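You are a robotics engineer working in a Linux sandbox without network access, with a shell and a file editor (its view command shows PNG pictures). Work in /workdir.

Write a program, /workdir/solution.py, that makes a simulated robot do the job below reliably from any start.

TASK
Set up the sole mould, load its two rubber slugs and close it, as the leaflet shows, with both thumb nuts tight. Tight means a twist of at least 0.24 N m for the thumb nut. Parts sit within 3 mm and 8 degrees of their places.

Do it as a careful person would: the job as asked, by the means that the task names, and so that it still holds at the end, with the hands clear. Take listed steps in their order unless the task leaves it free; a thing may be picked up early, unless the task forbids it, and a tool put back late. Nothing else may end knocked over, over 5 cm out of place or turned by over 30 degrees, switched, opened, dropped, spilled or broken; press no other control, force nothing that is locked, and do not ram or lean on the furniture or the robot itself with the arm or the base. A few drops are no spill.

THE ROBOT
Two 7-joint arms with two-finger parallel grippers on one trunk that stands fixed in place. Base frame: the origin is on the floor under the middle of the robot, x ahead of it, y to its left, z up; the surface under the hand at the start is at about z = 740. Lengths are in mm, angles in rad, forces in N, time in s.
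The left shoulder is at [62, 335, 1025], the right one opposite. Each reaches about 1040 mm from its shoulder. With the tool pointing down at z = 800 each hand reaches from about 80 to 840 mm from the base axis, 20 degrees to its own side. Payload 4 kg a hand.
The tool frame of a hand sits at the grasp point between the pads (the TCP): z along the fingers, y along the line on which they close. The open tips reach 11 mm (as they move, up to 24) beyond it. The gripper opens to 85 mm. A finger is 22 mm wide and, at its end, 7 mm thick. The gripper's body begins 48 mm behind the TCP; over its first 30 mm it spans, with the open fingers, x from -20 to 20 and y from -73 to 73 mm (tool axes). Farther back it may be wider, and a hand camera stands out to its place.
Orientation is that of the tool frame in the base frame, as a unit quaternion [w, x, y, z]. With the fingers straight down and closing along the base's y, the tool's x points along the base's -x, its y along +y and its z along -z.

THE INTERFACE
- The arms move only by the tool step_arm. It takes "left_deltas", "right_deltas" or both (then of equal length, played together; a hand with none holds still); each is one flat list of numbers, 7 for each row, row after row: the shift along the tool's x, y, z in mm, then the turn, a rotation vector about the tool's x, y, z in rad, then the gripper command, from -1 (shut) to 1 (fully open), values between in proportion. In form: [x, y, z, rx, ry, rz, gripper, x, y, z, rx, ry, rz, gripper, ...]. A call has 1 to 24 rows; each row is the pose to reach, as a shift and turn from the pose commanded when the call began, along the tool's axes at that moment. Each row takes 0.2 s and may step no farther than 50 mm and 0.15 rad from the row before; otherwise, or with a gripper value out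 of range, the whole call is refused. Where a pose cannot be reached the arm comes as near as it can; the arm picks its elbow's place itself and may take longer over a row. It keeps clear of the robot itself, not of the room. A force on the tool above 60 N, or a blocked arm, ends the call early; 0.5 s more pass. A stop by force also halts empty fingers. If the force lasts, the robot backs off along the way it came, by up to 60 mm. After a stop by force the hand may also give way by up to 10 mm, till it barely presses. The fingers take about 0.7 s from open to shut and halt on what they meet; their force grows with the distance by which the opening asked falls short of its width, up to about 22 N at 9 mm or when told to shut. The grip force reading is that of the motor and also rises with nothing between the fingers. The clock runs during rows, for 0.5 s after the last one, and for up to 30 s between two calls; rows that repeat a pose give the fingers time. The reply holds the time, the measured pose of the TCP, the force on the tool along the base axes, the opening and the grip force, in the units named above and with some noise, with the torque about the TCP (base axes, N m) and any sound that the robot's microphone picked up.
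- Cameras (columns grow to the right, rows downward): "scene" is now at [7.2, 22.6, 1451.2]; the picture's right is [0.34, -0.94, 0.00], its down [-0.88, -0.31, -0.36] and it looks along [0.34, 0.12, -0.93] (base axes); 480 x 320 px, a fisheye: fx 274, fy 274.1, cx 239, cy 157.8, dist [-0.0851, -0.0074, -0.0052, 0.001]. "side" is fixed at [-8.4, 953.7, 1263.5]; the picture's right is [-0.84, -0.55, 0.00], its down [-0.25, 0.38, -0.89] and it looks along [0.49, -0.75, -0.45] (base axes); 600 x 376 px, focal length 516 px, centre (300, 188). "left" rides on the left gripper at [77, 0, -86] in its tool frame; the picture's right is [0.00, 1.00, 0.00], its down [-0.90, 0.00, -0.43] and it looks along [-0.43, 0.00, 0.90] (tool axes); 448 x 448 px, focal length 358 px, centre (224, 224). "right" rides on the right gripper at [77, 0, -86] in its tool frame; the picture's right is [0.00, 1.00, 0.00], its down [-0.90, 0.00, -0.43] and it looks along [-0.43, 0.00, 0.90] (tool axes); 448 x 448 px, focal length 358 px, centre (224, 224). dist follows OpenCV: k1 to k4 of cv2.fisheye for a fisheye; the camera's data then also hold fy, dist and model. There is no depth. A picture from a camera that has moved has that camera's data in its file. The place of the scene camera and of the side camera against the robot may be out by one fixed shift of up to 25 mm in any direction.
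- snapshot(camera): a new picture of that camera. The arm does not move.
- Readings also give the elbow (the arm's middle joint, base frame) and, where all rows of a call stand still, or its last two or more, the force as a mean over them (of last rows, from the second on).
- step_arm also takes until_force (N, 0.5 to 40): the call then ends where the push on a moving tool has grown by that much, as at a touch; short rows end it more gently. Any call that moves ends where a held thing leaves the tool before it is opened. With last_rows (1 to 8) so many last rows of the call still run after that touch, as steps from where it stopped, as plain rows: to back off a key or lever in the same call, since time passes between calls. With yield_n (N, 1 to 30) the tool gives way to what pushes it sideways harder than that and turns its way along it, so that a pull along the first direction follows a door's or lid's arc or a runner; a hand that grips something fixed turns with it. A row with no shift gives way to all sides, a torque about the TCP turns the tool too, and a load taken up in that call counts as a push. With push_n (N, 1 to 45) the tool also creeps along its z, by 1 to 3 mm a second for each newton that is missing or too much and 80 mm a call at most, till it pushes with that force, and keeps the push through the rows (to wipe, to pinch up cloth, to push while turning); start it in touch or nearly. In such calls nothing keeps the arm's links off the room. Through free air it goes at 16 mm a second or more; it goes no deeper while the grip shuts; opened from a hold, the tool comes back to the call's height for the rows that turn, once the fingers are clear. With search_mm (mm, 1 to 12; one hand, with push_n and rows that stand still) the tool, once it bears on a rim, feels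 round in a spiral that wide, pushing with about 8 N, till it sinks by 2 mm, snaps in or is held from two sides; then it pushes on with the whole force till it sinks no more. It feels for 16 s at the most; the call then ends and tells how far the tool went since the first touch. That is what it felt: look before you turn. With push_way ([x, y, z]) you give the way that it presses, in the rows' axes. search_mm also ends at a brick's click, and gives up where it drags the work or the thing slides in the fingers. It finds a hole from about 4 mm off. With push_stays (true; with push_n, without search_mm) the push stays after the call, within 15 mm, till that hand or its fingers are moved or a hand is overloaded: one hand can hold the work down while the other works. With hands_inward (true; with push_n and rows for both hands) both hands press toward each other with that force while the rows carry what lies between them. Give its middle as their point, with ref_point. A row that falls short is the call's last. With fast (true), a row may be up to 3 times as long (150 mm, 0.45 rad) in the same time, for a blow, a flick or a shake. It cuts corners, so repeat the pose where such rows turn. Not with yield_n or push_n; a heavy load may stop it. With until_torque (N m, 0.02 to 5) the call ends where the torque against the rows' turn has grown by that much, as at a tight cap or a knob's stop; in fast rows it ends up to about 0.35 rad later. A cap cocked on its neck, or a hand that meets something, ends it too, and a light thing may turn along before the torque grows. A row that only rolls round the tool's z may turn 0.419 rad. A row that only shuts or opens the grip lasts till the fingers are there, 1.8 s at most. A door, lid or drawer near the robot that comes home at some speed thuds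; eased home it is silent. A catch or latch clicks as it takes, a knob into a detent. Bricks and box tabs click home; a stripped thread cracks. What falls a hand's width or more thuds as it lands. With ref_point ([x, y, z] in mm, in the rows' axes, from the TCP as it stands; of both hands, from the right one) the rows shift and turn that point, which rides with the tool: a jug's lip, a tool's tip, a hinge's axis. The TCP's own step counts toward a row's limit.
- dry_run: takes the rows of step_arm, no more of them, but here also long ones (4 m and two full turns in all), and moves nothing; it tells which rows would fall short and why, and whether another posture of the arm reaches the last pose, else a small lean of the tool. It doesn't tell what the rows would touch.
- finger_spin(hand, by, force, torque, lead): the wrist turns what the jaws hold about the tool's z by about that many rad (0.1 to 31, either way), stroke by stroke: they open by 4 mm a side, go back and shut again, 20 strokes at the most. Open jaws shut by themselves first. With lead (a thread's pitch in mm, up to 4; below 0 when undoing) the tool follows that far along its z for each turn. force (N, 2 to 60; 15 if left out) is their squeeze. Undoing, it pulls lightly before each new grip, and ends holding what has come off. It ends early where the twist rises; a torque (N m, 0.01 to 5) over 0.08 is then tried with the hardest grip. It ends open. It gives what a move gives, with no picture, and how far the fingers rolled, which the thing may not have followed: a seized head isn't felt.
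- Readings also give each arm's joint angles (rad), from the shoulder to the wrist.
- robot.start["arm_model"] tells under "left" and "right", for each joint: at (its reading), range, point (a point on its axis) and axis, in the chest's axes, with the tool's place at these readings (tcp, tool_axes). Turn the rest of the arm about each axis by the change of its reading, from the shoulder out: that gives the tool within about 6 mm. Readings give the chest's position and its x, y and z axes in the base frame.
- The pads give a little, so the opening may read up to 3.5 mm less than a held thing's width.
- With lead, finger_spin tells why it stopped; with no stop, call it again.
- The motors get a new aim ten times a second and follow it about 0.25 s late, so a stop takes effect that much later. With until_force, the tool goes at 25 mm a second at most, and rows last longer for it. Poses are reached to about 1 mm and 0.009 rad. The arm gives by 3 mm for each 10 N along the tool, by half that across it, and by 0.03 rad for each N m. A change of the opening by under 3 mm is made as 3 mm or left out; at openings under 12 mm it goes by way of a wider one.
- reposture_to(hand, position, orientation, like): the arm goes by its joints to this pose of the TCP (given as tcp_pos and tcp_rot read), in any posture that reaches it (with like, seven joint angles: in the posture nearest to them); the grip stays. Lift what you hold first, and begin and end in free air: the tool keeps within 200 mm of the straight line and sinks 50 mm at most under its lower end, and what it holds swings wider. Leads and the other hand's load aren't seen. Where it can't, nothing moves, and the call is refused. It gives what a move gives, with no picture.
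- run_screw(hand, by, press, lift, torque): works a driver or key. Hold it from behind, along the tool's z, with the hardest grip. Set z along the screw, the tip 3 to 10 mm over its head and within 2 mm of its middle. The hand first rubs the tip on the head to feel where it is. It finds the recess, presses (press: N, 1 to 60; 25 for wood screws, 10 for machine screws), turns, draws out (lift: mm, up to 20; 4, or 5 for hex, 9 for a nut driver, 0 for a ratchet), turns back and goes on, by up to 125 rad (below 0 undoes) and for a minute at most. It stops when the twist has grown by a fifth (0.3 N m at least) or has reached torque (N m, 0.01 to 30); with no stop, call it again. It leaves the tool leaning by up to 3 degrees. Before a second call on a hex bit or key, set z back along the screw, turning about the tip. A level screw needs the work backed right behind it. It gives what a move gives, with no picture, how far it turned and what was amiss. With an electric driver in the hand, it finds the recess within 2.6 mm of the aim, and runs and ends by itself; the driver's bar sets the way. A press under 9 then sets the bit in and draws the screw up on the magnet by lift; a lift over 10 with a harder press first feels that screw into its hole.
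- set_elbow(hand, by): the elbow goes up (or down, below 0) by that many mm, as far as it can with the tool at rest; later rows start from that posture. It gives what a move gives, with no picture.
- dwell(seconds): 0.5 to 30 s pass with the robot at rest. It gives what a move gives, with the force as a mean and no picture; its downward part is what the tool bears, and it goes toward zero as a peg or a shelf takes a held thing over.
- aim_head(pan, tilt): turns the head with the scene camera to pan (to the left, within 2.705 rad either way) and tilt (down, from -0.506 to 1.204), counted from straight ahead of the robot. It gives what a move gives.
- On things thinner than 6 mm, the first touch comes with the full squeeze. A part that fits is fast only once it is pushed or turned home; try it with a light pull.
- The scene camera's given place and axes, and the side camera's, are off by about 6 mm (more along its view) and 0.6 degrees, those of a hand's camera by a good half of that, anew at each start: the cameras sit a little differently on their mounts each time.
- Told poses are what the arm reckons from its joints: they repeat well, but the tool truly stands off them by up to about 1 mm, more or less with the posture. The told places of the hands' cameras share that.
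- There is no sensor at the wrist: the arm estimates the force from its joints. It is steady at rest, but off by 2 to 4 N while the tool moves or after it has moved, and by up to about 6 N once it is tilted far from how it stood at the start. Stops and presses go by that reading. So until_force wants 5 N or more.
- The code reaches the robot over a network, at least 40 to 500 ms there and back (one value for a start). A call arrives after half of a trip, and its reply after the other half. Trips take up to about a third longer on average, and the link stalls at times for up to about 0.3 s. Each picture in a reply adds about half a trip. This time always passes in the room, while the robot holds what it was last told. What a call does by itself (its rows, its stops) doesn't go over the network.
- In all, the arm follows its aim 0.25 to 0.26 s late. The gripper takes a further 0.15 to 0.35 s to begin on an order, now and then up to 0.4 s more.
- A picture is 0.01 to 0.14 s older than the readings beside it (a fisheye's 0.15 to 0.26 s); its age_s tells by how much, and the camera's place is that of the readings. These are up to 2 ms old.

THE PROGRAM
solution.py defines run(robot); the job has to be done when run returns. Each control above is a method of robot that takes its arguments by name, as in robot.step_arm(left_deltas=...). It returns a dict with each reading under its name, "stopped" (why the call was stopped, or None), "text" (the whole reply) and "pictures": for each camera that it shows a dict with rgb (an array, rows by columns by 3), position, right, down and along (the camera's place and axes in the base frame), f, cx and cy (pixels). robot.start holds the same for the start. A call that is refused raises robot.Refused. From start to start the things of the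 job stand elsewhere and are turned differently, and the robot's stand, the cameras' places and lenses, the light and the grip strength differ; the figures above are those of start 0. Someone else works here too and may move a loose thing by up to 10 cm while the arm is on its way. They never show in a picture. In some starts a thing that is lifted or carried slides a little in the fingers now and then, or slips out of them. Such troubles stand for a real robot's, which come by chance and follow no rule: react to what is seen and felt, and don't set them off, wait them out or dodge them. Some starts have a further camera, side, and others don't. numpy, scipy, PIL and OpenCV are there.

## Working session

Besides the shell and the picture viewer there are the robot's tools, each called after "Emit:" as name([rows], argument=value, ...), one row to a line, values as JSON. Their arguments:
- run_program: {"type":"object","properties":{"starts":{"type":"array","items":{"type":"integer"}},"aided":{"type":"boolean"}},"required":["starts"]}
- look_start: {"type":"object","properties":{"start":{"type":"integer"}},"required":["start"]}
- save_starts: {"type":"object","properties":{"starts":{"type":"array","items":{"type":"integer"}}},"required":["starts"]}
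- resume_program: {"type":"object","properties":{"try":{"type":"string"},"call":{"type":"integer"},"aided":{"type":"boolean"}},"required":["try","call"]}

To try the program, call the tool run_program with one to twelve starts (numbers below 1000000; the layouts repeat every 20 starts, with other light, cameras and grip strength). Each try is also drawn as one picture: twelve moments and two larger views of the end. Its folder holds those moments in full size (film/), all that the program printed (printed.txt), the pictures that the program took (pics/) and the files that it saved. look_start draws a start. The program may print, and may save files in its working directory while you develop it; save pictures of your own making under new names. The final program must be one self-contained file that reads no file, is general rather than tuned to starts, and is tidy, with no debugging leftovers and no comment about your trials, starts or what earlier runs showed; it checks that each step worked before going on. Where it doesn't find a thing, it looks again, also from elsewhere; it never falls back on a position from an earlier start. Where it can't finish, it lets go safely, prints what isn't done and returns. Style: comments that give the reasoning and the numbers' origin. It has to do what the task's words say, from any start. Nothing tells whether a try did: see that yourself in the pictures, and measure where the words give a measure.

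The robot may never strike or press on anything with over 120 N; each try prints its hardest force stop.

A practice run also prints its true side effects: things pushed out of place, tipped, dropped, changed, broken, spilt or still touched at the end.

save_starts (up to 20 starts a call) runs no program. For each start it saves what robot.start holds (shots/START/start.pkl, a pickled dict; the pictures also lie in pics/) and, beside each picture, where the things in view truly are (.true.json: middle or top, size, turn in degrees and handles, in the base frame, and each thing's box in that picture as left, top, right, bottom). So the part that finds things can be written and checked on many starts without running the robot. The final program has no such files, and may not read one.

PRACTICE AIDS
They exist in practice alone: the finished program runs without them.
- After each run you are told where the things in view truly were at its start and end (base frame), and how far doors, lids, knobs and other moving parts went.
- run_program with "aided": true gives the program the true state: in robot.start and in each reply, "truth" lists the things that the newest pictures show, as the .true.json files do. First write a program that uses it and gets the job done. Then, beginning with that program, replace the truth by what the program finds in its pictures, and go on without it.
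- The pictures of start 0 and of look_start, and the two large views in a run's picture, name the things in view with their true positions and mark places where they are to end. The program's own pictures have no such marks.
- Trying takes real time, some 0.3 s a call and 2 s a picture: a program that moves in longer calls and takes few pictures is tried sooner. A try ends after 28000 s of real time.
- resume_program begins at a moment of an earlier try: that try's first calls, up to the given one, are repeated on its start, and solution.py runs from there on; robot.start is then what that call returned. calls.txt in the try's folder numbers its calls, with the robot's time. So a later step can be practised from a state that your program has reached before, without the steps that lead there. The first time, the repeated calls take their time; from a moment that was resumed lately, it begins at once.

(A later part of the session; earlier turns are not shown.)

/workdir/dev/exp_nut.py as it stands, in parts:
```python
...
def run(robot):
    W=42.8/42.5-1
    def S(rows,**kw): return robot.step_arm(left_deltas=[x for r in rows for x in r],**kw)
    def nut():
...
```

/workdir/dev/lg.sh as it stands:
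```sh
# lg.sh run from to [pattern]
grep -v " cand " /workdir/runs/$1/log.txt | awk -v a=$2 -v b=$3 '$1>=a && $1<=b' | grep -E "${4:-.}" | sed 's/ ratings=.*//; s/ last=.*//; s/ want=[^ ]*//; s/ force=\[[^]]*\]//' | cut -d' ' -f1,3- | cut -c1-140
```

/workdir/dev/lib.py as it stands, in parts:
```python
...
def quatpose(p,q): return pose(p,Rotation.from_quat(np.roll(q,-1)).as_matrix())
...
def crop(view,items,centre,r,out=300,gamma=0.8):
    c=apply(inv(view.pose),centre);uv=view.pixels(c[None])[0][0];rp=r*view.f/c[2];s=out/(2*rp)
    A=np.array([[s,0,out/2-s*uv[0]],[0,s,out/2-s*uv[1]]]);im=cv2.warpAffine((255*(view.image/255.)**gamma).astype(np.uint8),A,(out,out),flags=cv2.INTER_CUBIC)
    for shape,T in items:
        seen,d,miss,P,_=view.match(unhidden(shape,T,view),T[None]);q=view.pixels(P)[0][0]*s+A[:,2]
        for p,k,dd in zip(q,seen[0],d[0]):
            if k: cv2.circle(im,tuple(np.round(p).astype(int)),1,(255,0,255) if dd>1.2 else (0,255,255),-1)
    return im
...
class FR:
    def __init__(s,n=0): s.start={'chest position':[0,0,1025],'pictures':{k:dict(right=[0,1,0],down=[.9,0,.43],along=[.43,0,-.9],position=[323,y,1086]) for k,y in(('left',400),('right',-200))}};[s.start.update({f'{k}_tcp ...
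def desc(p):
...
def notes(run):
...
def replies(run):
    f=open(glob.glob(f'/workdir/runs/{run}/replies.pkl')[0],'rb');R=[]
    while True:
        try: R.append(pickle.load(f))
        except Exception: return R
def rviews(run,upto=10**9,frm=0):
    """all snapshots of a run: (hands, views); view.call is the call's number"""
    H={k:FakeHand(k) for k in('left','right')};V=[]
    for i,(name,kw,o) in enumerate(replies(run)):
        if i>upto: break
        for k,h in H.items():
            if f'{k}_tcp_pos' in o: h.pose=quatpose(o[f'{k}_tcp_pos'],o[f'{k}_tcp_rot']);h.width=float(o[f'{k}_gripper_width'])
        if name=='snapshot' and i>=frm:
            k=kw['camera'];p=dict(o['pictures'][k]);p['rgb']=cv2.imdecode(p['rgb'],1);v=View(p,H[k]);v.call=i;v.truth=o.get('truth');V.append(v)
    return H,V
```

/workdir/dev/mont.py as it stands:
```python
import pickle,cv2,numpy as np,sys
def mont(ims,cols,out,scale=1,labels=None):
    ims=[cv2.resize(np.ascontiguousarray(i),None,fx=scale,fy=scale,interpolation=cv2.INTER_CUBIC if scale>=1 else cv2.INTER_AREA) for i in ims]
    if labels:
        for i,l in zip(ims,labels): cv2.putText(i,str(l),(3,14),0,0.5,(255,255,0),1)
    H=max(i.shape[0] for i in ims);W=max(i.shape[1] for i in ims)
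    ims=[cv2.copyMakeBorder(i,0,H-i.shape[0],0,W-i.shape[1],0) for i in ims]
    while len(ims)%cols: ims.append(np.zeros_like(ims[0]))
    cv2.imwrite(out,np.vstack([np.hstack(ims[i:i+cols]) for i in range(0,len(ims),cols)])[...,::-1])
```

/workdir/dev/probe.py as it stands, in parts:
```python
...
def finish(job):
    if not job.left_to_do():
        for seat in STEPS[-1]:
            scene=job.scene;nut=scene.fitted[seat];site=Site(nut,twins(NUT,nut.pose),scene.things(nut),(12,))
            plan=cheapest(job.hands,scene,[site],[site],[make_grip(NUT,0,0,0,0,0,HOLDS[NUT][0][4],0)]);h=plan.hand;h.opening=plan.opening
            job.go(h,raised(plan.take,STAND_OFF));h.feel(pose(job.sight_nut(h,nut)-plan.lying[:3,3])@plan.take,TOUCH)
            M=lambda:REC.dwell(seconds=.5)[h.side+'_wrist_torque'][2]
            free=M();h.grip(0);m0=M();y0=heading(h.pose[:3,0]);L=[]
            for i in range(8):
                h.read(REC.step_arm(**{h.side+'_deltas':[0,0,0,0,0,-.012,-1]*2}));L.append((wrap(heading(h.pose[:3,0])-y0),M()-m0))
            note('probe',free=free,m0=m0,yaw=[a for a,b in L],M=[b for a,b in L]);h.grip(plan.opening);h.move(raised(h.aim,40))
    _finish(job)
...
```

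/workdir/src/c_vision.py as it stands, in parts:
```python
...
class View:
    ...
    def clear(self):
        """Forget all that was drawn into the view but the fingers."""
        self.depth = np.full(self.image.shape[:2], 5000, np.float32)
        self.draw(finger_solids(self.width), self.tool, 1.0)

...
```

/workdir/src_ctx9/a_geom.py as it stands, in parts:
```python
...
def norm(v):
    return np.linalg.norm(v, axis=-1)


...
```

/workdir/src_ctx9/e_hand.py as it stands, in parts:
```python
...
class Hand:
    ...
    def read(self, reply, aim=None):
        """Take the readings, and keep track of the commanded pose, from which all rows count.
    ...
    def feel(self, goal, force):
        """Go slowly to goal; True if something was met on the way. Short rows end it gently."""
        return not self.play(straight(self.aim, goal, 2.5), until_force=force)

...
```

Emit:
run_program(starts=[200,201,203,206,209,212,215,218], aided=true)

```text
start 200: the program ran to its end; ended at 886 s after 385 calls; force stops 0; side effects: none; picture: runs/022_start200/film.png
truly, at the start (base frame, mm): guide pin middle [575.0, 26.0, 778.0], turned -90.0 degrees; guide pin middle [575.0, -38.0, 778.0], turned -90.0 degrees; guide pin middle [575.0, -102.0, 778.0], turned -90.0 degrees; guide pin middle [575.0, -166.0, 778.0], turned -90.0 degrees; core pin middle [315.0, 152.0, 752.0], turned 12.0 degrees; core pin middle [442.0, -261.0, 752.0], turned 88.0 degrees; core pin middle [520.0, -102.0, 761.0], turned -90.0 degrees; core pin middle [503.0, -166.0, 761.0], turned 116.0 degrees; heel tread plate middle [447.0, 15.0, 754.0], turned -90.0 degrees; size insert middle [383.0, -36.0, 754.0], turned 167.0 degrees; toe tread plate middle [448.0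, -153.0, 754.0], turned -90.0 degrees; rubber slug middle [325.0, 196.0, 747.0], turned -110.0 degrees; rubber slug middle [356.0, 138.0, 747.0], turned -167.0 degrees; red cavity half middle [328.0, 447.0, 762.0], turned -90.0 degrees; silver cavity half middle [412.0, 496.0, 762.0], turned -89.0 degrees; mould lid middle [525.0, 498.0, 778.0], turned -89.0 degrees
truly, at the end (base frame, mm): guide pin middle [530.0, 146.0, 777.0], turned -52.0 degrees; guide pin middle [394.0, 173.0, 745.0], turned -174.0 degrees; guide pin middle [455.0, 137.0, 769.0], turned -150.0 degrees; guide pin middle [575.0, -166.0, 778.0], turned -90.0 degrees; core pin middle [315.0, 152.0, 752.0], turned 12.0 degrees; core pin middle [442.0, -261.0, 752.0], turned 88.0 degrees; core pin middle [520.0, -102.0, 761.0], turned -90.0 degrees; core pin middle [503.0, -166.0, 761.0], turned 116.0 degrees; heel tread plate middle [490.0, 265.0, 769.0], turned -90.0 degrees; size insert middle [489.0, 220.0, 769.0], turned -90.0 degrees; toe tread plate middle [490.0, 175.0, 769.0], turned -90.0 degrees; rubber slug middle [325.0, 196.0, 747.0], turned -110.0 degrees; rubber slug middle [356.0, 138.0, 747.0], turned -167.0 degrees; red cavity half middle [328.0, 447.0, 762.0], turned -90.0 degrees; silver cavity half middle [412.0, 496.0, 762.0], turned -89.0 degrees; mould lid middle [525.0, 498.0, 778.0], turned -89.0 degrees
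the size insert is not where it was; trying again
the toe plate left the fingers; trying again
the guide pin left the fingers; trying again
solution.py:850: RuntimeWarning: divide by zero encountered in scalar divide
  yaws = np.arange(0, max(period, 1), np.clip(400 / reach, 4, 30))
the guide pin left the fingers; trying again
the guide pin left the fingers; trying again
the fingers did not get round the guide pin; trying again
the fingers did not get round the guide pin; trying again
the fingers did not get round the guide pin; trying again
the fingers did not get round the guide pin; trying again
the fingers did not get round the guide pin; trying again
the fingers did not get round the guide pin; trying again
Not done: parts.

start 201: the program ran to its end; ended at 994 s after 422 calls; force stops 0; side effects: none; picture: runs/022_start201/film.png
truly, at the start (base frame, mm): guide pin middle [575.0, 76.0, 778.0], turned -90.0 degrees; guide pin middle [575.0, 12.0, 778.0], turned -90.0 degrees; guide pin middle [575.0, -52.0, 778.0], turned -90.0 degrees; guide pin middle [575.0, -116.0, 778.0], turned -90.0 degrees; core pin middle [302.0, 72.0, 761.0], turned -88.0 degrees; core pin middle [759.0, 0.0, 752.0], turned 171.0 degrees; core pin middle [520.0, -52.0, 761.0], turned -90.0 degrees; core pin middle [520.0, -116.0, 761.0], turned -90.0 degrees; heel tread plate middle [364.0, 62.0, 754.0], turned 12.0 degrees; size insert middle [460.0, 35.0, 754.0], turned 30.0 degrees; toe tread plate middle [448.0, -103.0, 754.0], turned -90.0 degrees; rubber slug middle [602.0, 210.0, 747.0], turned -8.0 degrees; rubber slug middle [372.0, 197.0, 747.0], turned -1.0 degrees; red cavity half middle [367.0, 604.0, 762.0], turned 97.0 degrees; silver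 cavity half middle [445.0, 557.0, 762.0], turned -91.0 degrees; mould lid middle [558.0, 555.0, 778.0], turned -91.0 degrees
truly, at the end (base frame, mm): guide pin middle [530.0, 344.0, 777.0], turned -84.0 degrees; guide pin middle [641.0, 194.0, 745.0], turned -6.0 degrees; guide pin middle [530.0, 197.0, 777.0], turned -95.0 degrees; guide pin middle [450.0, 196.0, 777.0], turned -176.0 degrees; core pin middle [302.0, 72.0, 761.0], turned -88.0 degrees; core pin middle [759.0, 0.0, 752.0], turned 171.0 degrees; core pin middle [520.0, -52.0, 761.0], turned -90.0 degrees; core pin middle [520.0, -116.0, 761.0], turned -90.0 degrees; heel tread plate middle [490.0, 316.0, 769.0], turned -90.0 degrees; size insert middle [490.0, 271.0, 769.0], turned -90.0 degrees; toe tread plate middle [491.0, 225.0, 769.0], turned -90.0 degrees; rubber slug middle [602.0, 210.0, 747.0], turned -8.0 degrees; rubber slug middle [372.0, 197.0, 747.0], turned -1.0 degrees; red cavity half middle [367.0, 604.0, 762.0], turned 97.0 degrees; silver cavity half middle [445.0, 557.0, 762.0], turned -91.0 degrees; mould lid middle [558.0, 555.0, 778.0], turned -91.0 degrees
the heel plate left the fingers; trying again
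the toe plate left the fingers; trying again
the guide pin left the fingers; trying again
solution.py:850: RuntimeWarning: divide by zero encountered in scalar divide
  yaws = np.arange(0, max(period, 1), np.clip(400 / reach, 4, 30))
the guide pin left the fingers; trying again
the guide pin left the fingers; trying again
no grip is free on the guide pin; trying again
no grip is free on the guide pin; trying again
no grip is free on the guide pin; trying again
no grip is free on the guide pin; trying again
no grip is free on the guide pin; trying again
no grip is free on the guide pin; trying again
no grip is free on the guide pin; trying again
no grip is free on the guide pin; trying again
Not done: parts.

start 203: the program ran to its end; ended at 979 s after 429 calls; force stops 0; side effects: none; picture: runs/022_start203/film.png
truly, at the start (base frame, mm): guide pin middle [575.0, -124.0, 778.0], turned -90.0 degrees; guide pin middle [575.0, -188.0, 778.0], turned -90.0 degrees; guide pin middle [575.0, -252.0, 778.0], turned -90.0 degrees; guide pin middle [575.0, -316.0, 778.0], turned -90.0 degrees; core pin middle [588.0, 36.0, 752.0], turned -86.0 degrees; core pin middle [520.0, -379.0, 752.0], turned -150.0 degrees; core pin middle [499.0, -291.0, 761.0], turned -47.0 degrees; core pin middle [520.0, -316.0, 761.0], turned -90.0 degrees; heel tread plate middle [447.0, -135.0, 754.0], turned -90.0 degrees; size insert middle [448.0, -217.0, 754.0], turned -90.0 degrees; toe tread plate middle [448.0, -303.0, 754.0], turned -90.0 degrees; rubber slug middle [588.0, -23.0, 747.0], turned -168.0 degrees; rubber slug middle [328.0, -271.0, 756.0], turned -23.0 degrees; red cavity half middle [324.0, 357.0, 762.0], turned -91.0 degrees; silver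 cavity half middle [409.0, 355.0, 762.0], turned -91.0 degrees; mould lid middle [556.0, 430.0, 777.0], turned -116.0 degrees
truly, at the end (base frame, mm): guide pin middle [530.0, -4.0, 777.0], turned -93.0 degrees; guide pin middle [530.0, 144.0, 777.0], turned 91.0 degrees; guide pin middle [450.0, -4.0, 777.0], turned -84.0 degrees; guide pin middle [450.0, 144.0, 777.0], turned -167.0 degrees; core pin middle [588.0, 36.0, 752.0], turned -86.0 degrees; core pin middle [499.0, -291.0, 761.0], turned -47.0 degrees; heel tread plate middle [489.0, 116.0, 769.0], turned -90.0 degrees; size insert middle [489.0, 70.0, 769.0], turned -91.0 degrees; toe tread plate middle [491.0, 25.0, 769.0], turned -90.0 degrees; rubber slug middle [588.0, -23.0, 747.0], turned -168.0 degrees; rubber slug middle [328.0, -271.0, 756.0], turned -23.0 degrees; red cavity half middle [324.0, 357.0, 762.0], turned -91.0 degrees; silver cavity half middle [409.0, 355.0, 762.0], turned -91.0 degrees; mould lid middle [556.0, 430.0, 777.0], turned -116.0 degrees; clamp collar middle [349.0, -181.0, 754.0], turned -108.0 degrees; clamp collar middle [560.0, -87.0, 754.0], turned 178.0 degrees
the heel plate left the fingers; trying again
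the guide pin left the fingers; trying again
solution.py:850: RuntimeWarning: divide by zero encountered in scalar divide
  yaws = np.arange(0, max(period, 1), np.clip(400 / reach, 4, 30))
the guide pin left the fingers; trying again
the guide pin left the fingers; trying again
the fingers did not get round the guide pin; trying again
the fingers did not get round the guide pin; trying again
the fingers did not get round the guide pin; trying again
the fingers did not get round the guide pin; trying again
the fingers did not get round the guide pin; trying again
The mould is loaded and closed, and both thumb nuts are tight.

start 206: the program ran to its end; ended at 997 s after 415 calls; force stops 0; side effects: none; picture: runs/022_start206/film.png
truly, at the start (base frame, mm): guide pin middle [575.0, 76.0, 778.0], turned -90.0 degrees; guide pin middle [575.0, 12.0, 778.0], turned -90.0 degrees; guide pin middle [575.0, -52.0, 778.0], turned -90.0 degrees; guide pin middle [575.0, -116.0, 778.0], turned -90.0 degrees; core pin middle [362.0, -18.0, 761.0], turned -16.0 degrees; core pin middle [697.0, -207.0, 752.0], turned -120.0 degrees; core pin middle [520.0, -52.0, 761.0], turned -90.0 degrees; core pin middle [520.0, -116.0, 761.0], turned -90.0 degrees; heel tread plate middle [725.0, -95.0, 745.0], turned -95.0 degrees; size insert middle [468.0, -20.0, 754.0], turned -66.0 degrees; toe tread plate middle [448.0, -103.0, 754.0], turned -90.0 degrees; rubber slug middle [351.0, 297.0, 747.0], turned -46.0 degrees; rubber slug middle [478.0, -208.0, 747.0], turned -43.0 degrees; red cavity half middle [356.0, 539.0, 762.0], turned -87.0 degrees; silver cavity half middle [439.0, 559.0, 762.0], turned -86.0 degrees; mould lid middle [590.0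, 611.0, 776.0], turned 90.0 degrees
truly, at the end (base frame, mm): guide pin middle [450.0, 344.0, 777.0], turned 93.0 degrees; guide pin middle [450.0, 196.0, 777.0], turned -123.0 degrees; guide pin middle [529.0, 143.0, 749.0], turned 55.0 degrees; guide pin middle [530.0, 196.0, 777.0], turned -89.0 degrees; core pin middle [362.0, -18.0, 761.0], turned -16.0 degrees; core pin middle [520.0, -52.0, 761.0], turned -90.0 degrees; heel tread plate middle [489.0, 315.0, 769.0], turned -90.0 degrees; size insert middle [490.0, 270.0, 769.0], turned -90.0 degrees; toe tread plate middle [490.0, 225.0, 769.0], turned -90.0 degrees; rubber slug middle [351.0, 297.0, 747.0], turned -46.0 degrees; rubber slug middle [478.0, -208.0, 747.0], turned -43.0 degrees; red cavity half middle [356.0, 539.0, 762.0], turned -87.0 degrees; silver cavity half middle [439.0, 559.0, 762.0], turned -86.0 degrees; mould lid middle [590.0, 611.0, 776.0], turned 90.0 degrees; clamp collar middle [603.0, 154.0, 745.0], turned -154.0 degrees; clamp collar middle [293.0, 245.0, 745.0], turned 167.0 degrees
the heel plate left the fingers; trying again
the toe plate left the fingers; trying again
the guide pin left the fingers; trying again
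solution.py:850: RuntimeWarning: divide by zero encountered in scalar divide
  yaws = np.arange(0, max(period, 1), np.clip(400 / reach, 4, 30))
the guide pin left the fingers; trying again
the guide pin left the fingers; trying again
no grip is free on the guide pin; trying again
no grip is free on the guide pin; trying again
no grip is free on the guide pin; trying again
no grip is free on the guide pin; trying again
no grip is free on the guide pin; trying again
no grip is free on the guide pin; trying again
no grip is free on the guide pin; trying again
no grip is free on the guide pin; trying again
Not done: parts.

start 209: the program ran to its end; ended at 1152 s after 497 calls; force stops 0; side effects: none; picture: runs/022_start209/film.png
truly, at the start (base frame, mm): guide pin middle [575.0, 26.0, 778.0], turned -90.0 degrees; guide pin middle [575.0, -38.0, 778.0], turned -90.0 degrees; guide pin middle [575.0, -102.0, 778.0], turned -90.0 degrees; guide pin middle [575.0, -166.0, 778.0], turned -90.0 degrees; core pin middle [599.0, 188.0, 752.0], turned -9.0 degrees; core pin middle [569.0, 78.0, 745.0], turned 0.0 degrees; core pin middle [520.0, -102.0, 761.0], turned -90.0 degrees; core pin middle [520.0, -166.0, 761.0], turned -90.0 degrees; heel tread plate middle [312.0, 64.0, 754.0], turned -114.0 degrees; size insert middle [461.0, -89.0, 754.0], turned -76.0 degrees; toe tread plate middle [448.0, -153.0, 754.0], turned -90.0 degrees; rubber slug middle [625.0, 128.0, 747.0], turned 83.0 degrees; rubber slug middle [354.0, 157.0, 747.0], turned 171.0 degrees; red cavity half middle [324.0, 413.0, 762.0], turned 81.0 degrees; silver cavity half middle [425.0, 510.0, 762.0], turned -90.0 degrees; mould lid middle [536.0, 591.0, 777.0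], turned -80.0 degrees
truly, at the end (base frame, mm): guide pin middle [566.0, 132.0, 745.0], turned -6.0 degrees; guide pin middle [530.0, 146.0, 777.0], turned -135.0 degrees; guide pin middle [450.0, 146.0, 777.0], turned -90.0 degrees; guide pin middle [480.0, 84.0, 745.0], turned 69.0 degrees; core pin middle [599.0, 188.0, 752.0], turned -9.0 degrees; core pin middle [569.0, 78.0, 745.0], turned 0.0 degrees; heel tread plate middle [489.0, 265.0, 769.0], turned -90.0 degrees; size insert middle [489.0, 220.0, 769.0], turned -90.0 degrees; toe tread plate middle [491.0, 175.0, 769.0], turned -90.0 degrees; rubber slug middle [625.0, 128.0, 747.0], turned 83.0 degrees; rubber slug middle [354.0, 157.0, 747.0], turned 171.0 degrees; red cavity half middle [324.0, 413.0, 762.0], turned 81.0 degrees; silver cavity half middle [425.0, 510.0, 762.0], turned -90.0 degrees; mould lid middle [536.0, 591.0, 777.0], turned -80.0 degrees; clamp collar middle [380.0, -211.0, 751.0], turned -4.0 degrees; clamp collar middle [389.0, 104.0, 745.0], turned -151.0 degrees
the size insert left the fingers; trying again
the heel plate left the fingers; trying again
the toe plate left the fingers; trying again
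the toe plate is not where it was; trying again
the guide pin left the fingers; trying again
solution.py:850: RuntimeWarning: divide by zero encountered in scalar divide
  yaws = np.arange(0, max(period, 1), np.clip(400 / reach, 4, 30))
the guide pin left the fingers; trying again
the guide pin left the fingers; trying again
no grip is free on the guide pin; trying again
no grip is free on the guide pin; trying again
no grip is free on the guide pin; trying again
no grip is free on the guide pin; trying again
no grip is free on the guide pin; trying again
no grip is free on the guide pin; trying again
no grip is free on the guide pin; trying again
no grip is free on the guide pin; trying again
Not done: parts.

start 212: the program ran to its end; ended at 1084 s after 439 calls; force stops 0; side effects: none; picture: runs/022_start212/film.png
truly, at the start (base frame, mm): guide pin middle [625.0, 76.0, 778.0], turned -90.0 degrees; guide pin middle [625.0, 12.0, 778.0], turned -90.0 degrees; guide pin middle [625.0, -52.0, 778.0], turned -90.0 degrees; guide pin middle [625.0, -116.0, 778.0], turned -90.0 degrees; core pin middle [399.0, 213.0, 752.0], turned -165.0 degrees; core pin middle [772.0, -131.0, 752.0], turned -140.0 degrees; core pin middle [570.0, -52.0, 761.0], turned -90.0 degrees; core pin middle [570.0, -116.0, 761.0], turned -90.0 degrees; heel tread plate middle [362.0, -14.0, 754.0], turned -166.0 degrees; size insert middle [498.0, -17.0, 754.0], turned -90.0 degrees; toe tread plate middle [498.0, -103.0, 754.0], turned -90.0 degrees; rubber slug middle [600.0, -225.0, 747.0], turned 102.0 degrees; rubber slug middle [370.0, 84.0, 756.0], turned -77.0 degrees; red cavity half middle [364.0, 503.0, 762.0], turned -92.0 degrees; silver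 cavity half middle [470.0, 514.0, 762.0], turned -113.0 degrees; mould lid middle [653.0, 616.0, 772.0], turned -91.0 degrees
truly, at the end (base frame, mm): guide pin middle [500.0, 196.0, 777.0], turned 73.0 degrees; guide pin middle [690.0, 99.0, 745.0], turned 168.0 degrees; guide pin middle [580.0, 344.0, 777.0], turned -95.0 degrees; guide pin middle [580.0, 196.0, 777.0], turned -104.0 degrees; core pin middle [399.0, 213.0, 752.0], turned -165.0 degrees; core pin middle [772.0, -131.0, 752.0], turned -140.0 degrees; core pin middle [570.0, -52.0, 761.0], turned -90.0 degrees; heel tread plate middle [540.0, 315.0, 769.0], turned -90.0 degrees; size insert middle [540.0, 270.0, 769.0], turned -90.0 degrees; toe tread plate middle [541.0, 225.0, 769.0], turned -90.0 degrees; rubber slug middle [600.0, -225.0, 747.0], turned 102.0 degrees; rubber slug middle [370.0, 84.0, 756.0], turned -77.0 degrees; red cavity half middle [364.0, 503.0, 762.0], turned -92.0 degrees; silver cavity half middle [470.0, 514.0, 762.0], turned -113.0 degrees; mould lid middle [653.0, 616.0, 772.0], turned -91.0 degrees; clamp collar middle [510.0, -241.0, 745.0], turned 163.0 degrees
the size insert left the fingers; trying again
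the guide pin left the fingers; trying again
solution.py:850: RuntimeWarning: divide by zero encountered in scalar divide
  yaws = np.arange(0, max(period, 1), np.clip(400 / reach, 4, 30))
the guide pin left the fingers; trying again
the guide pin is not where it was; trying again
the guide pin left the fingers; trying again
no grip is free on the guide pin; trying again
no grip is free on the guide pin; trying again
no grip is free on the guide pin; trying again
no grip is free on the guide pin; trying again
no grip is free on the guide pin; trying again
no grip is free on the guide pin; trying again
no grip is free on the guide pin; trying again
no grip is free on the guide pin; trying again
no grip is free on the guide pin; trying again
no grip is free on the guide pin; trying again
no grip is free on the guide pin; trying again
no grip is free on the guide pin; trying again
no grip is free on the guide pin; trying again
no grip is free on the guide pin; trying again
no grip is free on the guide pin; trying again
no grip is free on the guide pin; trying again
Not done: parts.

start 215: the program ran to its end; ended at 1036 s after 434 calls; force stops 0; side effects: none; picture: runs/022_start215/film.png
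truly, at the start (base frame, mm): guide pin middle [575.0, -24.0, 778.0], turned -90.0 degrees; guide pin middle [575.0, -88.0, 778.0], turned -90.0 degrees; guide pin middle [575.0, -152.0, 778.0], turned -90.0 degrees; guide pin middle [575.0, -216.0, 778.0], turned -90.0 degrees; core pin middle [287.0, 65.0, 752.0], turned -27.0 degrees; core pin middle [276.0, -128.0, 745.0], turned 92.0 degrees; core pin middle [520.0, -152.0, 761.0], turned -90.0 degrees; core pin middle [520.0, -216.0, 761.0], turned -90.0 degrees; heel tread plate middle [366.0, -333.0, 745.0], turned -146.0 degrees; size insert middle [448.0, -117.0, 754.0], turned -90.0 degrees; toe tread plate middle [448.0, -203.0, 754.0], turned -90.0 degrees; rubber slug middle [321.0, -213.0, 756.0], turned -139.0 degrees; rubber slug middle [335.0, 86.0, 747.0], turned 104.0 degrees; red cavity half middle [339.0, 386.0, 762.0], turned 79.0 degrees; silver cavity half middle [453.0, 450.0, 762.0], turned -88.0 degrees; mould lid middle [556.0, 529.0, 778.0], turned 93.0 degrees
truly, at the end (base frame, mm): guide pin middle [530.0, 244.0, 777.0], turned -89.0 degrees; guide pin middle [450.0, 244.0, 777.0], turned 111.0 degrees; guide pin middle [530.0, 97.0, 777.0], turned -48.0 degrees; guide pin middle [450.0, 96.0, 777.0], turned -89.0 degrees; core pin middle [287.0, 65.0, 752.0], turned -27.0 degrees; core pin middle [276.0, -128.0, 745.0], turned 92.0 degrees; core pin middle [520.0, -152.0, 761.0], turned -90.0 degrees; core pin middle [520.0, -216.0, 761.0], turned -90.0 degrees; heel tread plate middle [489.0, 215.0, 769.0], turned -90.0 degrees; size insert middle [489.0, 170.0, 769.0], turned -90.0 degrees; toe tread plate middle [491.0, 125.0, 769.0], turned -90.0 degrees; rubber slug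 middle [321.0, -213.0, 756.0], turned -139.0 degrees; rubber slug middle [335.0, 86.0, 747.0], turned 104.0 degrees; red cavity half middle [339.0, 386.0, 762.0], turned 79.0 degrees; silver cavity half middle [453.0, 450.0, 762.0], turned -88.0 degrees; mould lid middle [556.0, 529.0, 778.0], turned 93.0 degrees
the size insert left the fingers; trying again
the heel plate left the fingers; trying again
the guide pin left the fingers; trying again
solution.py:850: RuntimeWarning: divide by zero encountered in scalar divide
  yaws = np.arange(0, max(period, 1), np.clip(400 / reach, 4, 30))
the guide pin left the fingers; trying again
the guide pin left the fingers; trying again
The mould is loaded and closed, and both thumb nuts are tight.

start 218: the program ran to its end; ended at 1176 s after 500 calls; force stops 0; side effects: none; picture: runs/022_start218/film.png
truly, at the start (base frame, mm): guide pin middle [525.0, 26.0, 778.0], turned -90.0 degrees; guide pin middle [525.0, -38.0, 778.0], turned -90.0 degrees; guide pin middle [525.0, -102.0, 778.0], turned -90.0 degrees; guide pin middle [525.0, -166.0, 778.0], turned -90.0 degrees; core pin middle [293.0, 292.0, 752.0], turned 138.0 degrees; core pin middle [672.0, -245.0, 752.0], turned 91.0 degrees; core pin middle [470.0, -102.0, 761.0], turned -90.0 degrees; core pin middle [470.0, -166.0, 761.0], turned -90.0 degrees; heel tread plate middle [407.0, -278.0, 745.0], turned 140.0 degrees; size insert middle [354.0, -48.0, 754.0], turned -8.0 degrees; toe tread plate middle [398.0, -153.0, 754.0], turned -90.0 degrees; rubber slug middle [541.0, -220.0, 753.0], turned 173.0 degrees; rubber slug middle [426.0, 2.0, 756.0], turned 108.0 degrees; red cavity half middle [268.0, 559.0, 762.0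], turned 95.0 degrees; silver cavity half middle [368.0, 495.0, 762.0], turned 95.0 degrees; mould lid middle [493.0, 532.0, 778.0], turned -98.0 degrees
truly, at the end (base frame, mm): guide pin middle [400.0, 146.0, 777.0], turned -9.0 degrees; guide pin middle [400.0, 294.0, 777.0], turned -132.0 degrees; guide pin middle [480.0, 146.0, 777.0], turned -68.0 degrees; guide pin middle [498.0, -58.0, 754.0], turned 22.0 degrees; core pin middle [293.0, 292.0, 752.0], turned 138.0 degrees; heel tread plate middle [439.0, 265.0, 769.0], turned -90.0 degrees; size insert middle [440.0, 220.0, 769.0], turned -90.0 degrees; toe tread plate middle [440.0, 175.0, 769.0], turned -90.0 degrees; rubber slug middle [541.0, -220.0, 753.0], turned 173.0 degrees; rubber slug middle [431.0, 8.0, 756.0], turned 104.0 degrees; red cavity half middle [268.0, 559.0, 762.0], turned 95.0 degrees; silver cavity half middle [368.0, 495.0, 762.0], turned 95.0 degrees; mould lid middle [493.0, 532.0, 778.0], turned -98.0 degrees; clamp collar middle [325.0, -102.0, 754.0], turned -90.0 degrees; clamp collar middle [291.0, -187.0, 754.0], turned 126.0 degrees; thumb nut middle [286.0, 129.0, 748.0], turned -121.0 degrees
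the heel plate left the fingers; trying again
the toe plate left the fingers; trying again
the guide pin left the fingers; trying again
solution.py:850: RuntimeWarning: divide by zero encountered in scalar divide
  yaws = np.arange(0, max(period, 1), np.clip(400 / reach, 4, 30))
the guide pin left the fingers; trying again
the left arm does not get to its pose; trying again
the guide pin is not where it was; trying again
the guide pin left the fingers; trying again
the right arm does not get to its pose; trying again
no grip is free on the guide pin; trying again
no grip is free on the guide pin; trying again
no grip is free on the guide pin; trying again
no grip is free on the guide pin; trying again
no grip is free on the guide pin; trying again
no grip is free on the guide pin; trying again
no grip is free on the guide pin; trying again
no grip is free on the guide pin; trying again
no grip is free on the guide pin; trying again
no grip is free on the guide pin; trying again
no grip is free on the guide pin; trying again
no grip is free on the guide pin; trying again
no grip is free on the guide pin; trying again
no grip is free on the guide pin; trying again
no grip is free on the guide pin; trying again
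no grip is free on the guide pin; trying again
Not done: parts.
```

```bash
cd /workdir; cat > dev/t58.py <<'E'
exec(open('/workdir/dev/lib.py').read())
ims=[];lab=[]
for s in (200,201,203,206,209,212,218):
    N=notes(f'022_start{s}');done=[]
    for i,n in enumerate(N):
        if n.tag=='TROUBLE' and ('no grip' in n.text or 'get round' in n.text or 'pose' in n.text):
            m=[x for x in N[:i] if x.tag=='measure'][-1]
            if any(norm(m.thing.place-p)<10 for p in done): continue
            done.append(m.thing.place);print(s,n.call,m.text[:110],n.text[-30:])
            for v in m.views()[:2]: v.clear();ims.append(crop(v,[(m.thing.shape,m.thing.pose)],m.thing.place,75,300));lab.append(f'{s} {m.call}')
mont(ims,6,'/workdir/dev/o.png',labels=lab)
E
python3 dev/t58.py
```

```text
200 296 291 648s measure guide pin s0.81 [455.2 136.3 769.0] t90 tru[0.25 -0.74 -0.01]t90 joint=0.81 moved=[0.26 -0.36 id not get round the guide pin
201 328 328 734s measure guide pin s0.88 [642.8 194.8 745.0] t90 tru[1.8 0.81 0]t90 joint=0.88 moved=[1.1 -0.3 0]  grip is free on the guide pin
203 337 332 747s measure guide pin s0.87 [503.6 -66.6 764.2] t70 tru[-0.37 0.4 1.2]t69 joint=0.87 moved=[-0.51 -1.6 0] id not get round the guide pin
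206 343 343 784s measure guide pin s0.62 [529.3 144.3 745.0] t90 tru[0.27 1.3 -4.0]t82 joint=0.62 moved=[0.3 0.03 0]  grip is free on the guide pin
209 419 419 894s measure guide pin s0.88 [567.1 131.9 745.0] t90 tru[1.1 -0.11 0]t90 joint=0.88 moved=[0.81 0.33 0]  grip is free on the guide pin
212 347 347 783s measure guide pin s0.78 [690.3 98.8 745.0] t90 tru[0.29 -0.2 0]t90 joint=0.78 moved=[0.16 -0.7 0]  grip is free on the guide pin
218 249 237 521s measure guide pin s0.83 [525.1 -101.7 778.0] t0 tru[0.07 0.33 -0]t0 joint=0.85 moved=[-0.24 -0.08 -0. t arm does not get to its pose
218 397 380 832s measure guide pin s0.71 [337.3 11.1 754.0] t90 joint=0.71 moved=[1.0 1.5 -0.1] t arm does not get to its pose
218 437 437 946s measure guide pin s0.80 [497.1 -57.5 754.0] t90 tru[-0.9 0.55 -0.02]t90 joint=0.8 moved=[0.04 0.34 0]  grip is free on the guide pin
```

View /workdir/dev/o.png

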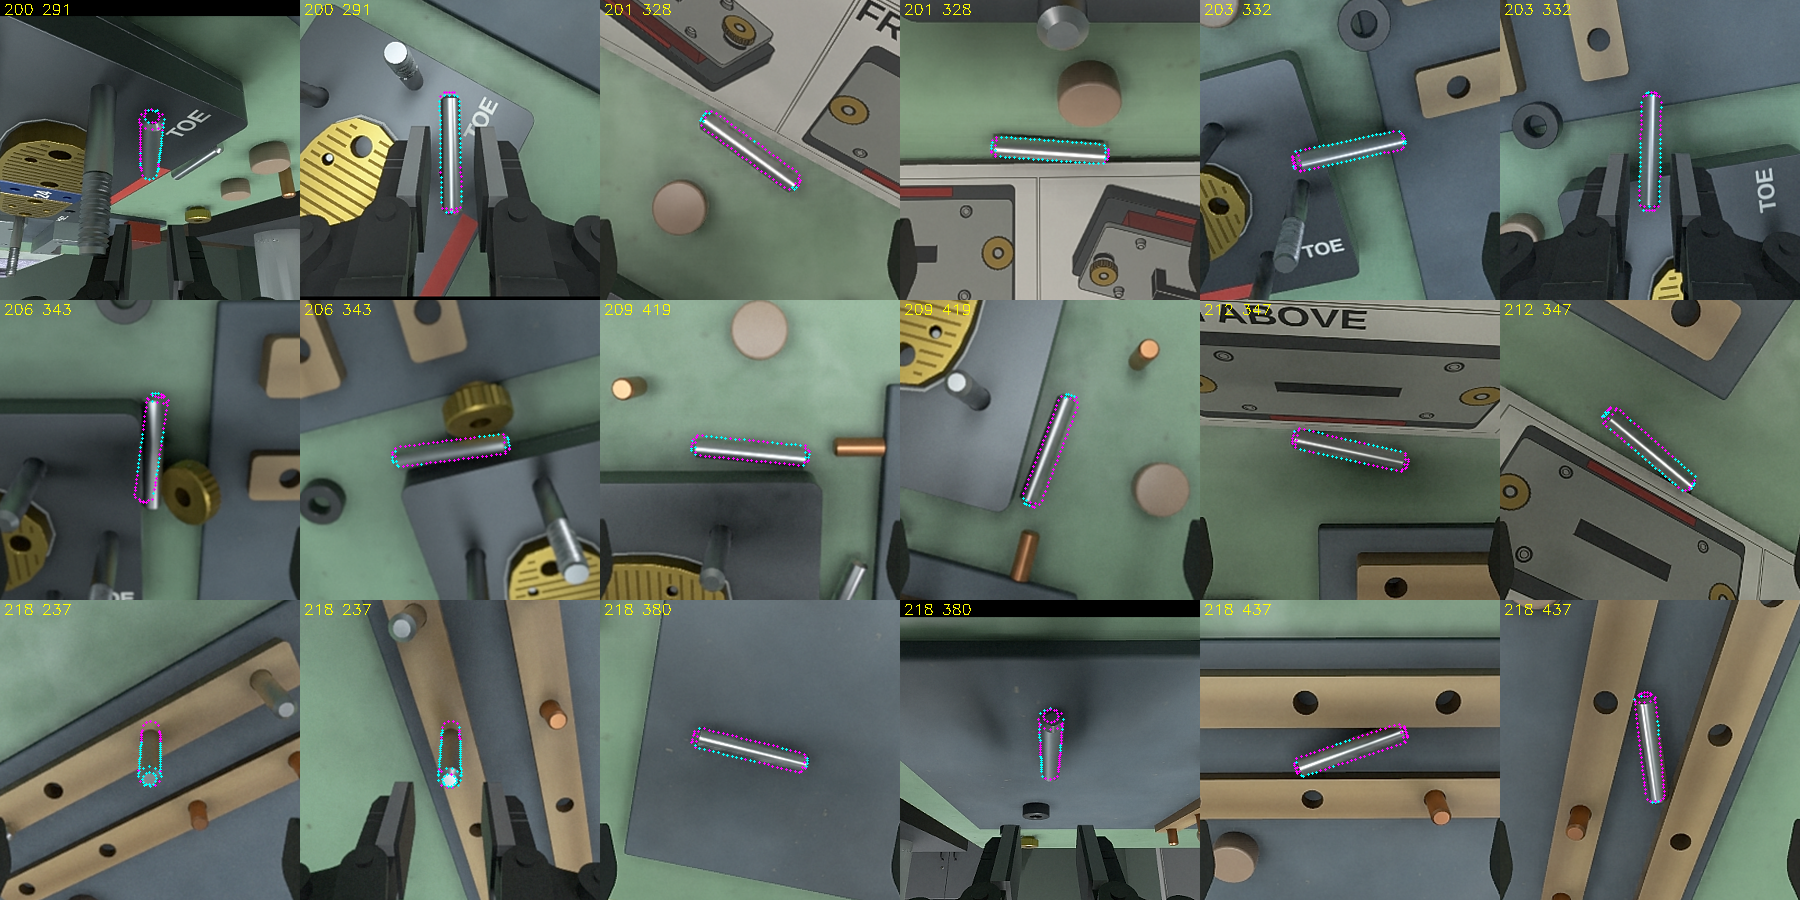

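```bash
cd /workdir; sh dev/lg.sh 022_start200 280 330 | head -24; echo; sh dev/lg.sh 022_start203 325 400 'grasp|plan|reply' | head -24; echo; sh dev/lg.sh 022_start218 236 252 | head; sh dev/lg.sh 022_start218 372 400 | head -14
```

```text
281 measure guide pin s0.82 [454.3 138.2 769.0] t90 tru[-0.71 1.2 -0.01]t90 joint=0.82 moved=[-0.61 1.7 0]
281 mould base s0.76 n=249 off=[-0.12 0.27 -0.16 0.04]
281 seated size insert s0.76 tru[-0.25 0.53 -0.43]t0 off=[-0.25 -0.63 -0.27] turn=[0.19 0.06 -0.21]
281 mould base s0.75 n=250 off=[-0.11 0.27 -0.16 0.04]
281 seated heel plate s0.86 tru[-0.55 0.49 -1.3]t0 off=[-0.21 0.22 -1.1] turn=[-0.01 0.58 -0.26]
281 mould base s0.75 n=249 off=[-0.12 0.26 -0.15 0.04]
281 seated toe plate s0.85 tru[-0.43 0.54 -1.1]t0 off=[-0.38 -0.2 -0.93] turn=[0.55 -0.33 -0.19]
281 mould base s0.75 n=238 off=[-0.12 0.25 -0.16 0.04]
281 seated guide pin s0.72 tru[0.28 0.3 -0.69]t180 off=[-0.05 0.62 -0.53] turn=[0.38 -0.28 -0.04]
283 plan right guide pin c6.4 p45 o6 seat[450.0 146.0]
285 measure guide pin s0.79 [454.7 135.6 769.0] t90 tru[-0.33 -1.4 -0.01]t90 joint=0.79 moved=[0.38 -2.5 0]
285 plan right guide pin c9.1 p55 o6 seat[450.0 146.0]
289 measure guide pin s0.85 [455.0 136.6 769.0] t90 tru[-0.02 -0.38 -0.01]t90 joint=0.85 moved=[0.31 1.0 0]
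289 plan right guide pin c7.0 p55 o10 seat[450.0 146.0]
291 measure guide pin s0.81 [455.2 136.3 769.0] t90 tru[0.25 -0.74 -0.01]t90 joint=0.81 moved=[0.26 -0.36 0]
291 plan right guide pin c6.7 p55 o10 seat[450.0 146.0]
293 grasp guide pin s1.00 tru[0.25 -0.74 -0.01]t90 short=25.2 width=20.5
296 TROUBLE text=the fingers did not get round the guide pin
303 base base s0.84 moved=[0.52 0.02]
303 mould base s0.76 n=226 off=[-0.22 0.45 -0.11 0]
303 seated guide pin s0.11 off=[0.77 -0.5 0.14] turn=[-0.1 0.35 -0]
303 mould base s0.76 n=230 off=[-0.22 0.46 -0.11 -0.01]
303 seated guide pin s0.14 off=[0.04 0.3 0.05] turn=[-0.41 0.45 0.01]
303 mould base s0.77 n=234 off=[-0.23 0.47 -0.11 -0.01]

329 plan left guide pin c6.5 p125 o6 seat[450.0 144.0]
332 plan left guide pin c5.8 p125 o16 seat[450.0 144.0]
334 grasp guide pin s1.00 tru[-0.37 0.4 1.2]t69 short=12.5 width=26.4
344 plan left guide pin c6.0 p55 o16 seat[450.0 144.0]
346 plan left guide pin c6.5 p125 o16 seat[450.0 144.0]
348 grasp guide pin s1.00 tru[-0.44 0.78 1.2]t69 short=14.3 width=26.1
358 plan left guide pin c6.8 p55 o16 seat[450.0 144.0]
361 plan left guide pin c6.5 p125 o16 seat[450.0 144.0]
363 grasp guide pin s1.00 tru[-0.56 0.81 1.2]t69 short=12.7 width=25.5
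373 plan left guide pin c6.8 p125 o16 seat[450.0 144.0]
375 plan left guide pin c6.5 p55 o16 seat[450.0 144.0]
377 grasp guide pin s1.00 tru[-0.53 0.81 1.2]t69 short=12.5 width=26.1
388 plan left guide pin c6.8 p55 o16 seat[450.0 144.0]
390 plan left guide pin c6.5 p125 o10 seat[450.0 144.0]
392 grasp guide pin s1.00 tru[-0.39 0.76 1.2]t69 short=15.5 width=19.1

237 measure guide pin s0.83 [525.1 -101.7 778.0] t0 tru[0.07 0.33 -0]t0 joint=0.85 moved=[-0.24 -0.08 -0.03]
237 plan left guide pin c1.8 p0 o16 seat[480.0 146.0]
240 grasp guide pin s1.00 tru[0.07 0.33 -0]t0 short=0.5 width=10.1
246 load guide pin s0.57 tru[-0.88 -1.1 8.6]t11 rated=[0.25 0.57] off=[6.1 -0.08 4.3 0.23 1.9 -0.07]
246 mould base s0.82 n=141 off=[0.21 0.74 -0.12 -0.03]
246 rim off=[-0.26 -0.01 -0] seen=0.15 fits=0.15
249 TROUBLE text=the left arm does not get to its pose
378 plan right guide pin c6.6 p45 o16 seat[400.0 146.0]
380 measure guide pin s0.71 [337.3 11.1 754.0] t90 joint=0.71 moved=[1.0 1.5 -0.1]
380 plan right guide pin c5.8 p45 o16 seat[400.0 146.0]
383 grasp guide pin s1.00 short=0.44 width=10.1
388 load guide pin s0.91 tru[-0.24 0.26 0.78]t0 rated=[0.91 0.91] off=[-0.59 -0.01 -0.14 0.03 0.32 0.35]
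388 mould base s0.83 n=99 off=[0.08 0.47 -0.1 0.09]
388 rim off=[0.41 0.18 0] seen=0.26 fits=0.22
392 down err=[-0.33 0.22 28.1] width=10.1
393 load guide pin s0.91 tru[-0.11 0.23 1.1]t0 rated=[0.91 0.9] off=[-0.01 -0.03 0.02 0 0.03 0.05]
393 mould base s0.84 n=99 off=[0.15 0.43 -0.02 0.08]
393 rim off=[0.16 -0.17 -0] seen=0.44 fits=0.39
393 under low=28.1 high=28.1
397 TROUBLE text=the right arm does not get to its pose
```

```bash
cd /workdir; cat > dev/rep.py <<'E'
exec(open('/workdir/dev/lib.py').read())
R=replies(sys.argv[1])
for i in range(int(sys.argv[2]),int(sys.argv[3])+1):
    name,kw,o=R[i]
    if name=='snapshot': continue
    s='left' if 'left_deltas' in kw or kw.get('hand')=='left' else 'right'
    T=quatpose(o[s+'_tcp_pos'],o[s+'_tcp_rot'])
    print(i,name[:4],s[0],len(kw.get(s+'_deltas',[]))//7,kw.get('until_force',''),T[:3,3].round(1),'z',T[:3,2].round(2),'x',T[:3,0].round(2),'F',np.array(o[s+'_contact_force']),'M',np.array(o[s+'_wrist_torque']),'w',o[s+'_gripper_width'],(o['stopped'] or '')[:40],[k[:50] for k in o if 'reach' in k or 'sound' in k],*([np.array(o[s+'_joint angles'])] if len(sys.argv)>4 else []))
E
python3 dev/rep.py 022_start200 290 295; python3 dev/rep.py 022_start203 331 336;python3 dev/rep.py 022_start218 244 249 j; python3 dev/rep.py 022_start218 387 397 j
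```

```text
290 step r 24  [460.5 126.5 831.4] z [-0.29  0.5  -0.82] x [ 0.41 -0.71 -0.57] F [ 0.  -1.3 -1.6] M [0.36 0.03 0.08] w 20.5  []
292 step r 2  [460.7 126.5 831.6] z [-0.29  0.5  -0.82] x [ 0.41 -0.71 -0.58] F [ 0.1 -1.2 -1.7] M [0.36 0.03 0.08] w 20.5  []
293 step r 17 7 [460.8 127.3 816.6] z [-0.29  0.5  -0.82] x [ 0.41 -0.71 -0.58] F [-0.8 -0.8  0.2] M [ 0.29 -0.03 -0.06] w 20.5 stopped in row 10 (right hand): the forc []
294 step r 1  [460.8 127.1 816.8] z [-0.29  0.5  -0.82] x [ 0.42 -0.71 -0.57] F [-0.9  0.6  0. ] M [ 0.29 -0.03  0.  ] w 20.5  []
295 step r 2  [462.1 125.1 830.5] z [-0.29  0.49 -0.82] x [ 0.42 -0.7  -0.57] F [-1.3 -2.  -2.1] M [ 0.42 -0.08 -0.16] w 20.5  []
331 set_ l 0  [504.5 -61.9 829. ] z [-0.04 -0.26 -0.97] x [-0.16 -0.95  0.26] F [ 0.  -0.1 -1.4] M [-0.08 -0.09 -0.09] w 15.7  ['left hand out of reach, approached as far as the a']
333 step l 2  [504.6 -62.9 829. ] z [-0.05 -0.25 -0.97] x [-0.18 -0.95  0.26] F [ 0.4 -0.2 -0.9] M [-0.05 -0.04 -0.05] w 26.4  []
334 step l 16 7 [503.1 -65.2 801.6] z [-0.05 -0.25 -0.97] x [-0.18 -0.95  0.26] F [-0.3 -3.2  0.9] M [ 0.02 -0.02  0.04] w 26.4 stopped in row 13 (left hand): the force []
335 step l 1  [503.1 -65.2 801.8] z [-0.05 -0.25 -0.97] x [-0.18 -0.95  0.26] F [-0.4 -4.6  0.7] M [ 0.04 -0.02  0.06] w 26.4  []
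336 step l 3  [505.1 -61.8 830.4] z [-0.05 -0.25 -0.97] x [-0.18 -0.95  0.26] F [ 0.  -0.5 -1.3] M [-0.15  0.01 -0.07] w 26.4  []
244 step l 2  [480.9 146.  836.5] z [ 0.01 -0.   -1.  ] x [-0.26 -0.97 -0.  ] F [ 0.1  2.2 16.7] M [ 0.02 -0.11 -0.24] w 9.7  [] [ 0.3   0.61 -0.17  1.76  0.14  0.77  1.29]
245 step l 2  [480.8 146.4 832.7] z [-0. -0. -1.] x [-0.26 -0.96  0.  ] F [ 1.3  1.6 17.3] M [ 0.12 -0.24 -0.05] w 9.7  [] [ 0.29  0.62 -0.17  1.76  0.14  0.77  1.3 ]
247 step l 2  [481.6 152.3 830.2] z [ 0.    0.03 -1.  ] x [-0.26 -0.96 -0.03] F [ 1.8  0.3 10.1] M [ 0.05 -0.39 -0.04] w 10.1  [] [ 0.33  0.62 -0.12  1.76  0.14  0.77  1.3 ]
248 step l 2  [479.8 152.4 829.9] z [-0.    0.03 -1.  ] x [-0.26 -0.96 -0.03] F [ 1.2 -0.1  6.2] M [ 0.04 -0.25 -0.09] w 10.1  [] [ 0.34  0.63 -0.12  1.76  0.14  0.78  1.29]
249 step l 2  [478.9 152.5 830. ] z [-0.01  0.04 -1.  ] x [-0.27 -0.96 -0.03] F [-0.9 -0.8  1.2] M [-0.06 -0.27 -0.12] w 10.1  [] [ 0.34  0.63 -0.12  1.76  0.15  0.79  1.3 ]
387 set_ r 0  [410.1 128.4 818.8] z [-0.35  0.61 -0.71] x [-0.35  0.61  0.71] F [ 1.  -1.1  1.4] M [0.34 0.28 0.08] w 10.1  ['right hand out of reach, approached as far as the '] [ 0.47  0.92 -0.1   1.54 -0.94  0.94  2.24]
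389 step r 2  [410.2 128.7 818.5] z [-0.35  0.61 -0.71] x [-0.36  0.61  0.7 ] F [-1.4 -0.8  5.3] M [0.07 0.09 0.06] w 10.1  [] [ 0.47  0.92 -0.1   1.54 -0.94  0.93  2.24]
390 step r 2  [410.3 129.8 818.2] z [-0.35  0.61 -0.71] x [-0.36  0.61  0.7 ] F [-0.6 -2.   8.2] M [0.23 0.04 0.12] w 10.1  [] [ 0.47  0.92 -0.1   1.54 -0.93  0.93  2.24]
391 step r 2  [410.3 129.8 818.2] z [-0.35  0.61 -0.71] x [-0.36  0.62  0.7 ] F [-3.1 -2.7 12.5] M [ 0.1  -0.25 -0.05] w 10.1  [] [ 0.47  0.92 -0.1   1.53 -0.93  0.94  2.23]
392 step r 4 7 [410.3 129.3 819. ] z [-0.36  0.62 -0.7 ] x [-0.35  0.61  0.71] F [0.9 0.  2. ] M [0.1  0.29 0.14] w 10.1 stopped in row 4 (right hand): the force [] [ 0.46  0.93 -0.11  1.54 -0.93  0.94  2.24]
394 step r 3 14 [410.4 129.2 818.7] z [-0.35  0.61 -0.71] x [-0.36  0.61  0.71] F [-0.9 -0.4 13.2] M [-0.23  0.09  0.23] w 10.1  [] [ 0.46  0.92 -0.11  1.53 -0.93  0.93  2.24]
395 step r 2  [410.5 129.5 818.6] z [-0.35  0.61 -0.71] x [-0.36  0.61  0.7 ] F [-3.1 -3.6 21.3] M [-0.11 -0.25  0.02] w 10.1  [] [ 0.46  0.92 -0.11  1.54 -0.93  0.92  2.24]
396 step r 2  [410.1 129.8 818. ] z [-0.35  0.61 -0.71] x [-0.36  0.61  0.71] F [-5.8 -3.3 27.9] M [-0.16 -0.53 -0.09] w 10.1  [] [ 0.46  0.92 -0.11  1.54 -0.93  0.93  2.24]
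397 step r 2  [410.1 130.1 817.7] z [-0.34  0.61 -0.71] x [-0.36  0.61  0.7 ] F [-8.  -4.2 36.3] M [-0.38 -0.86 -0.09] w 10.1  [] [ 0.47  0.92 -0.11  1.54 -0.93  0.92  2.24]
```

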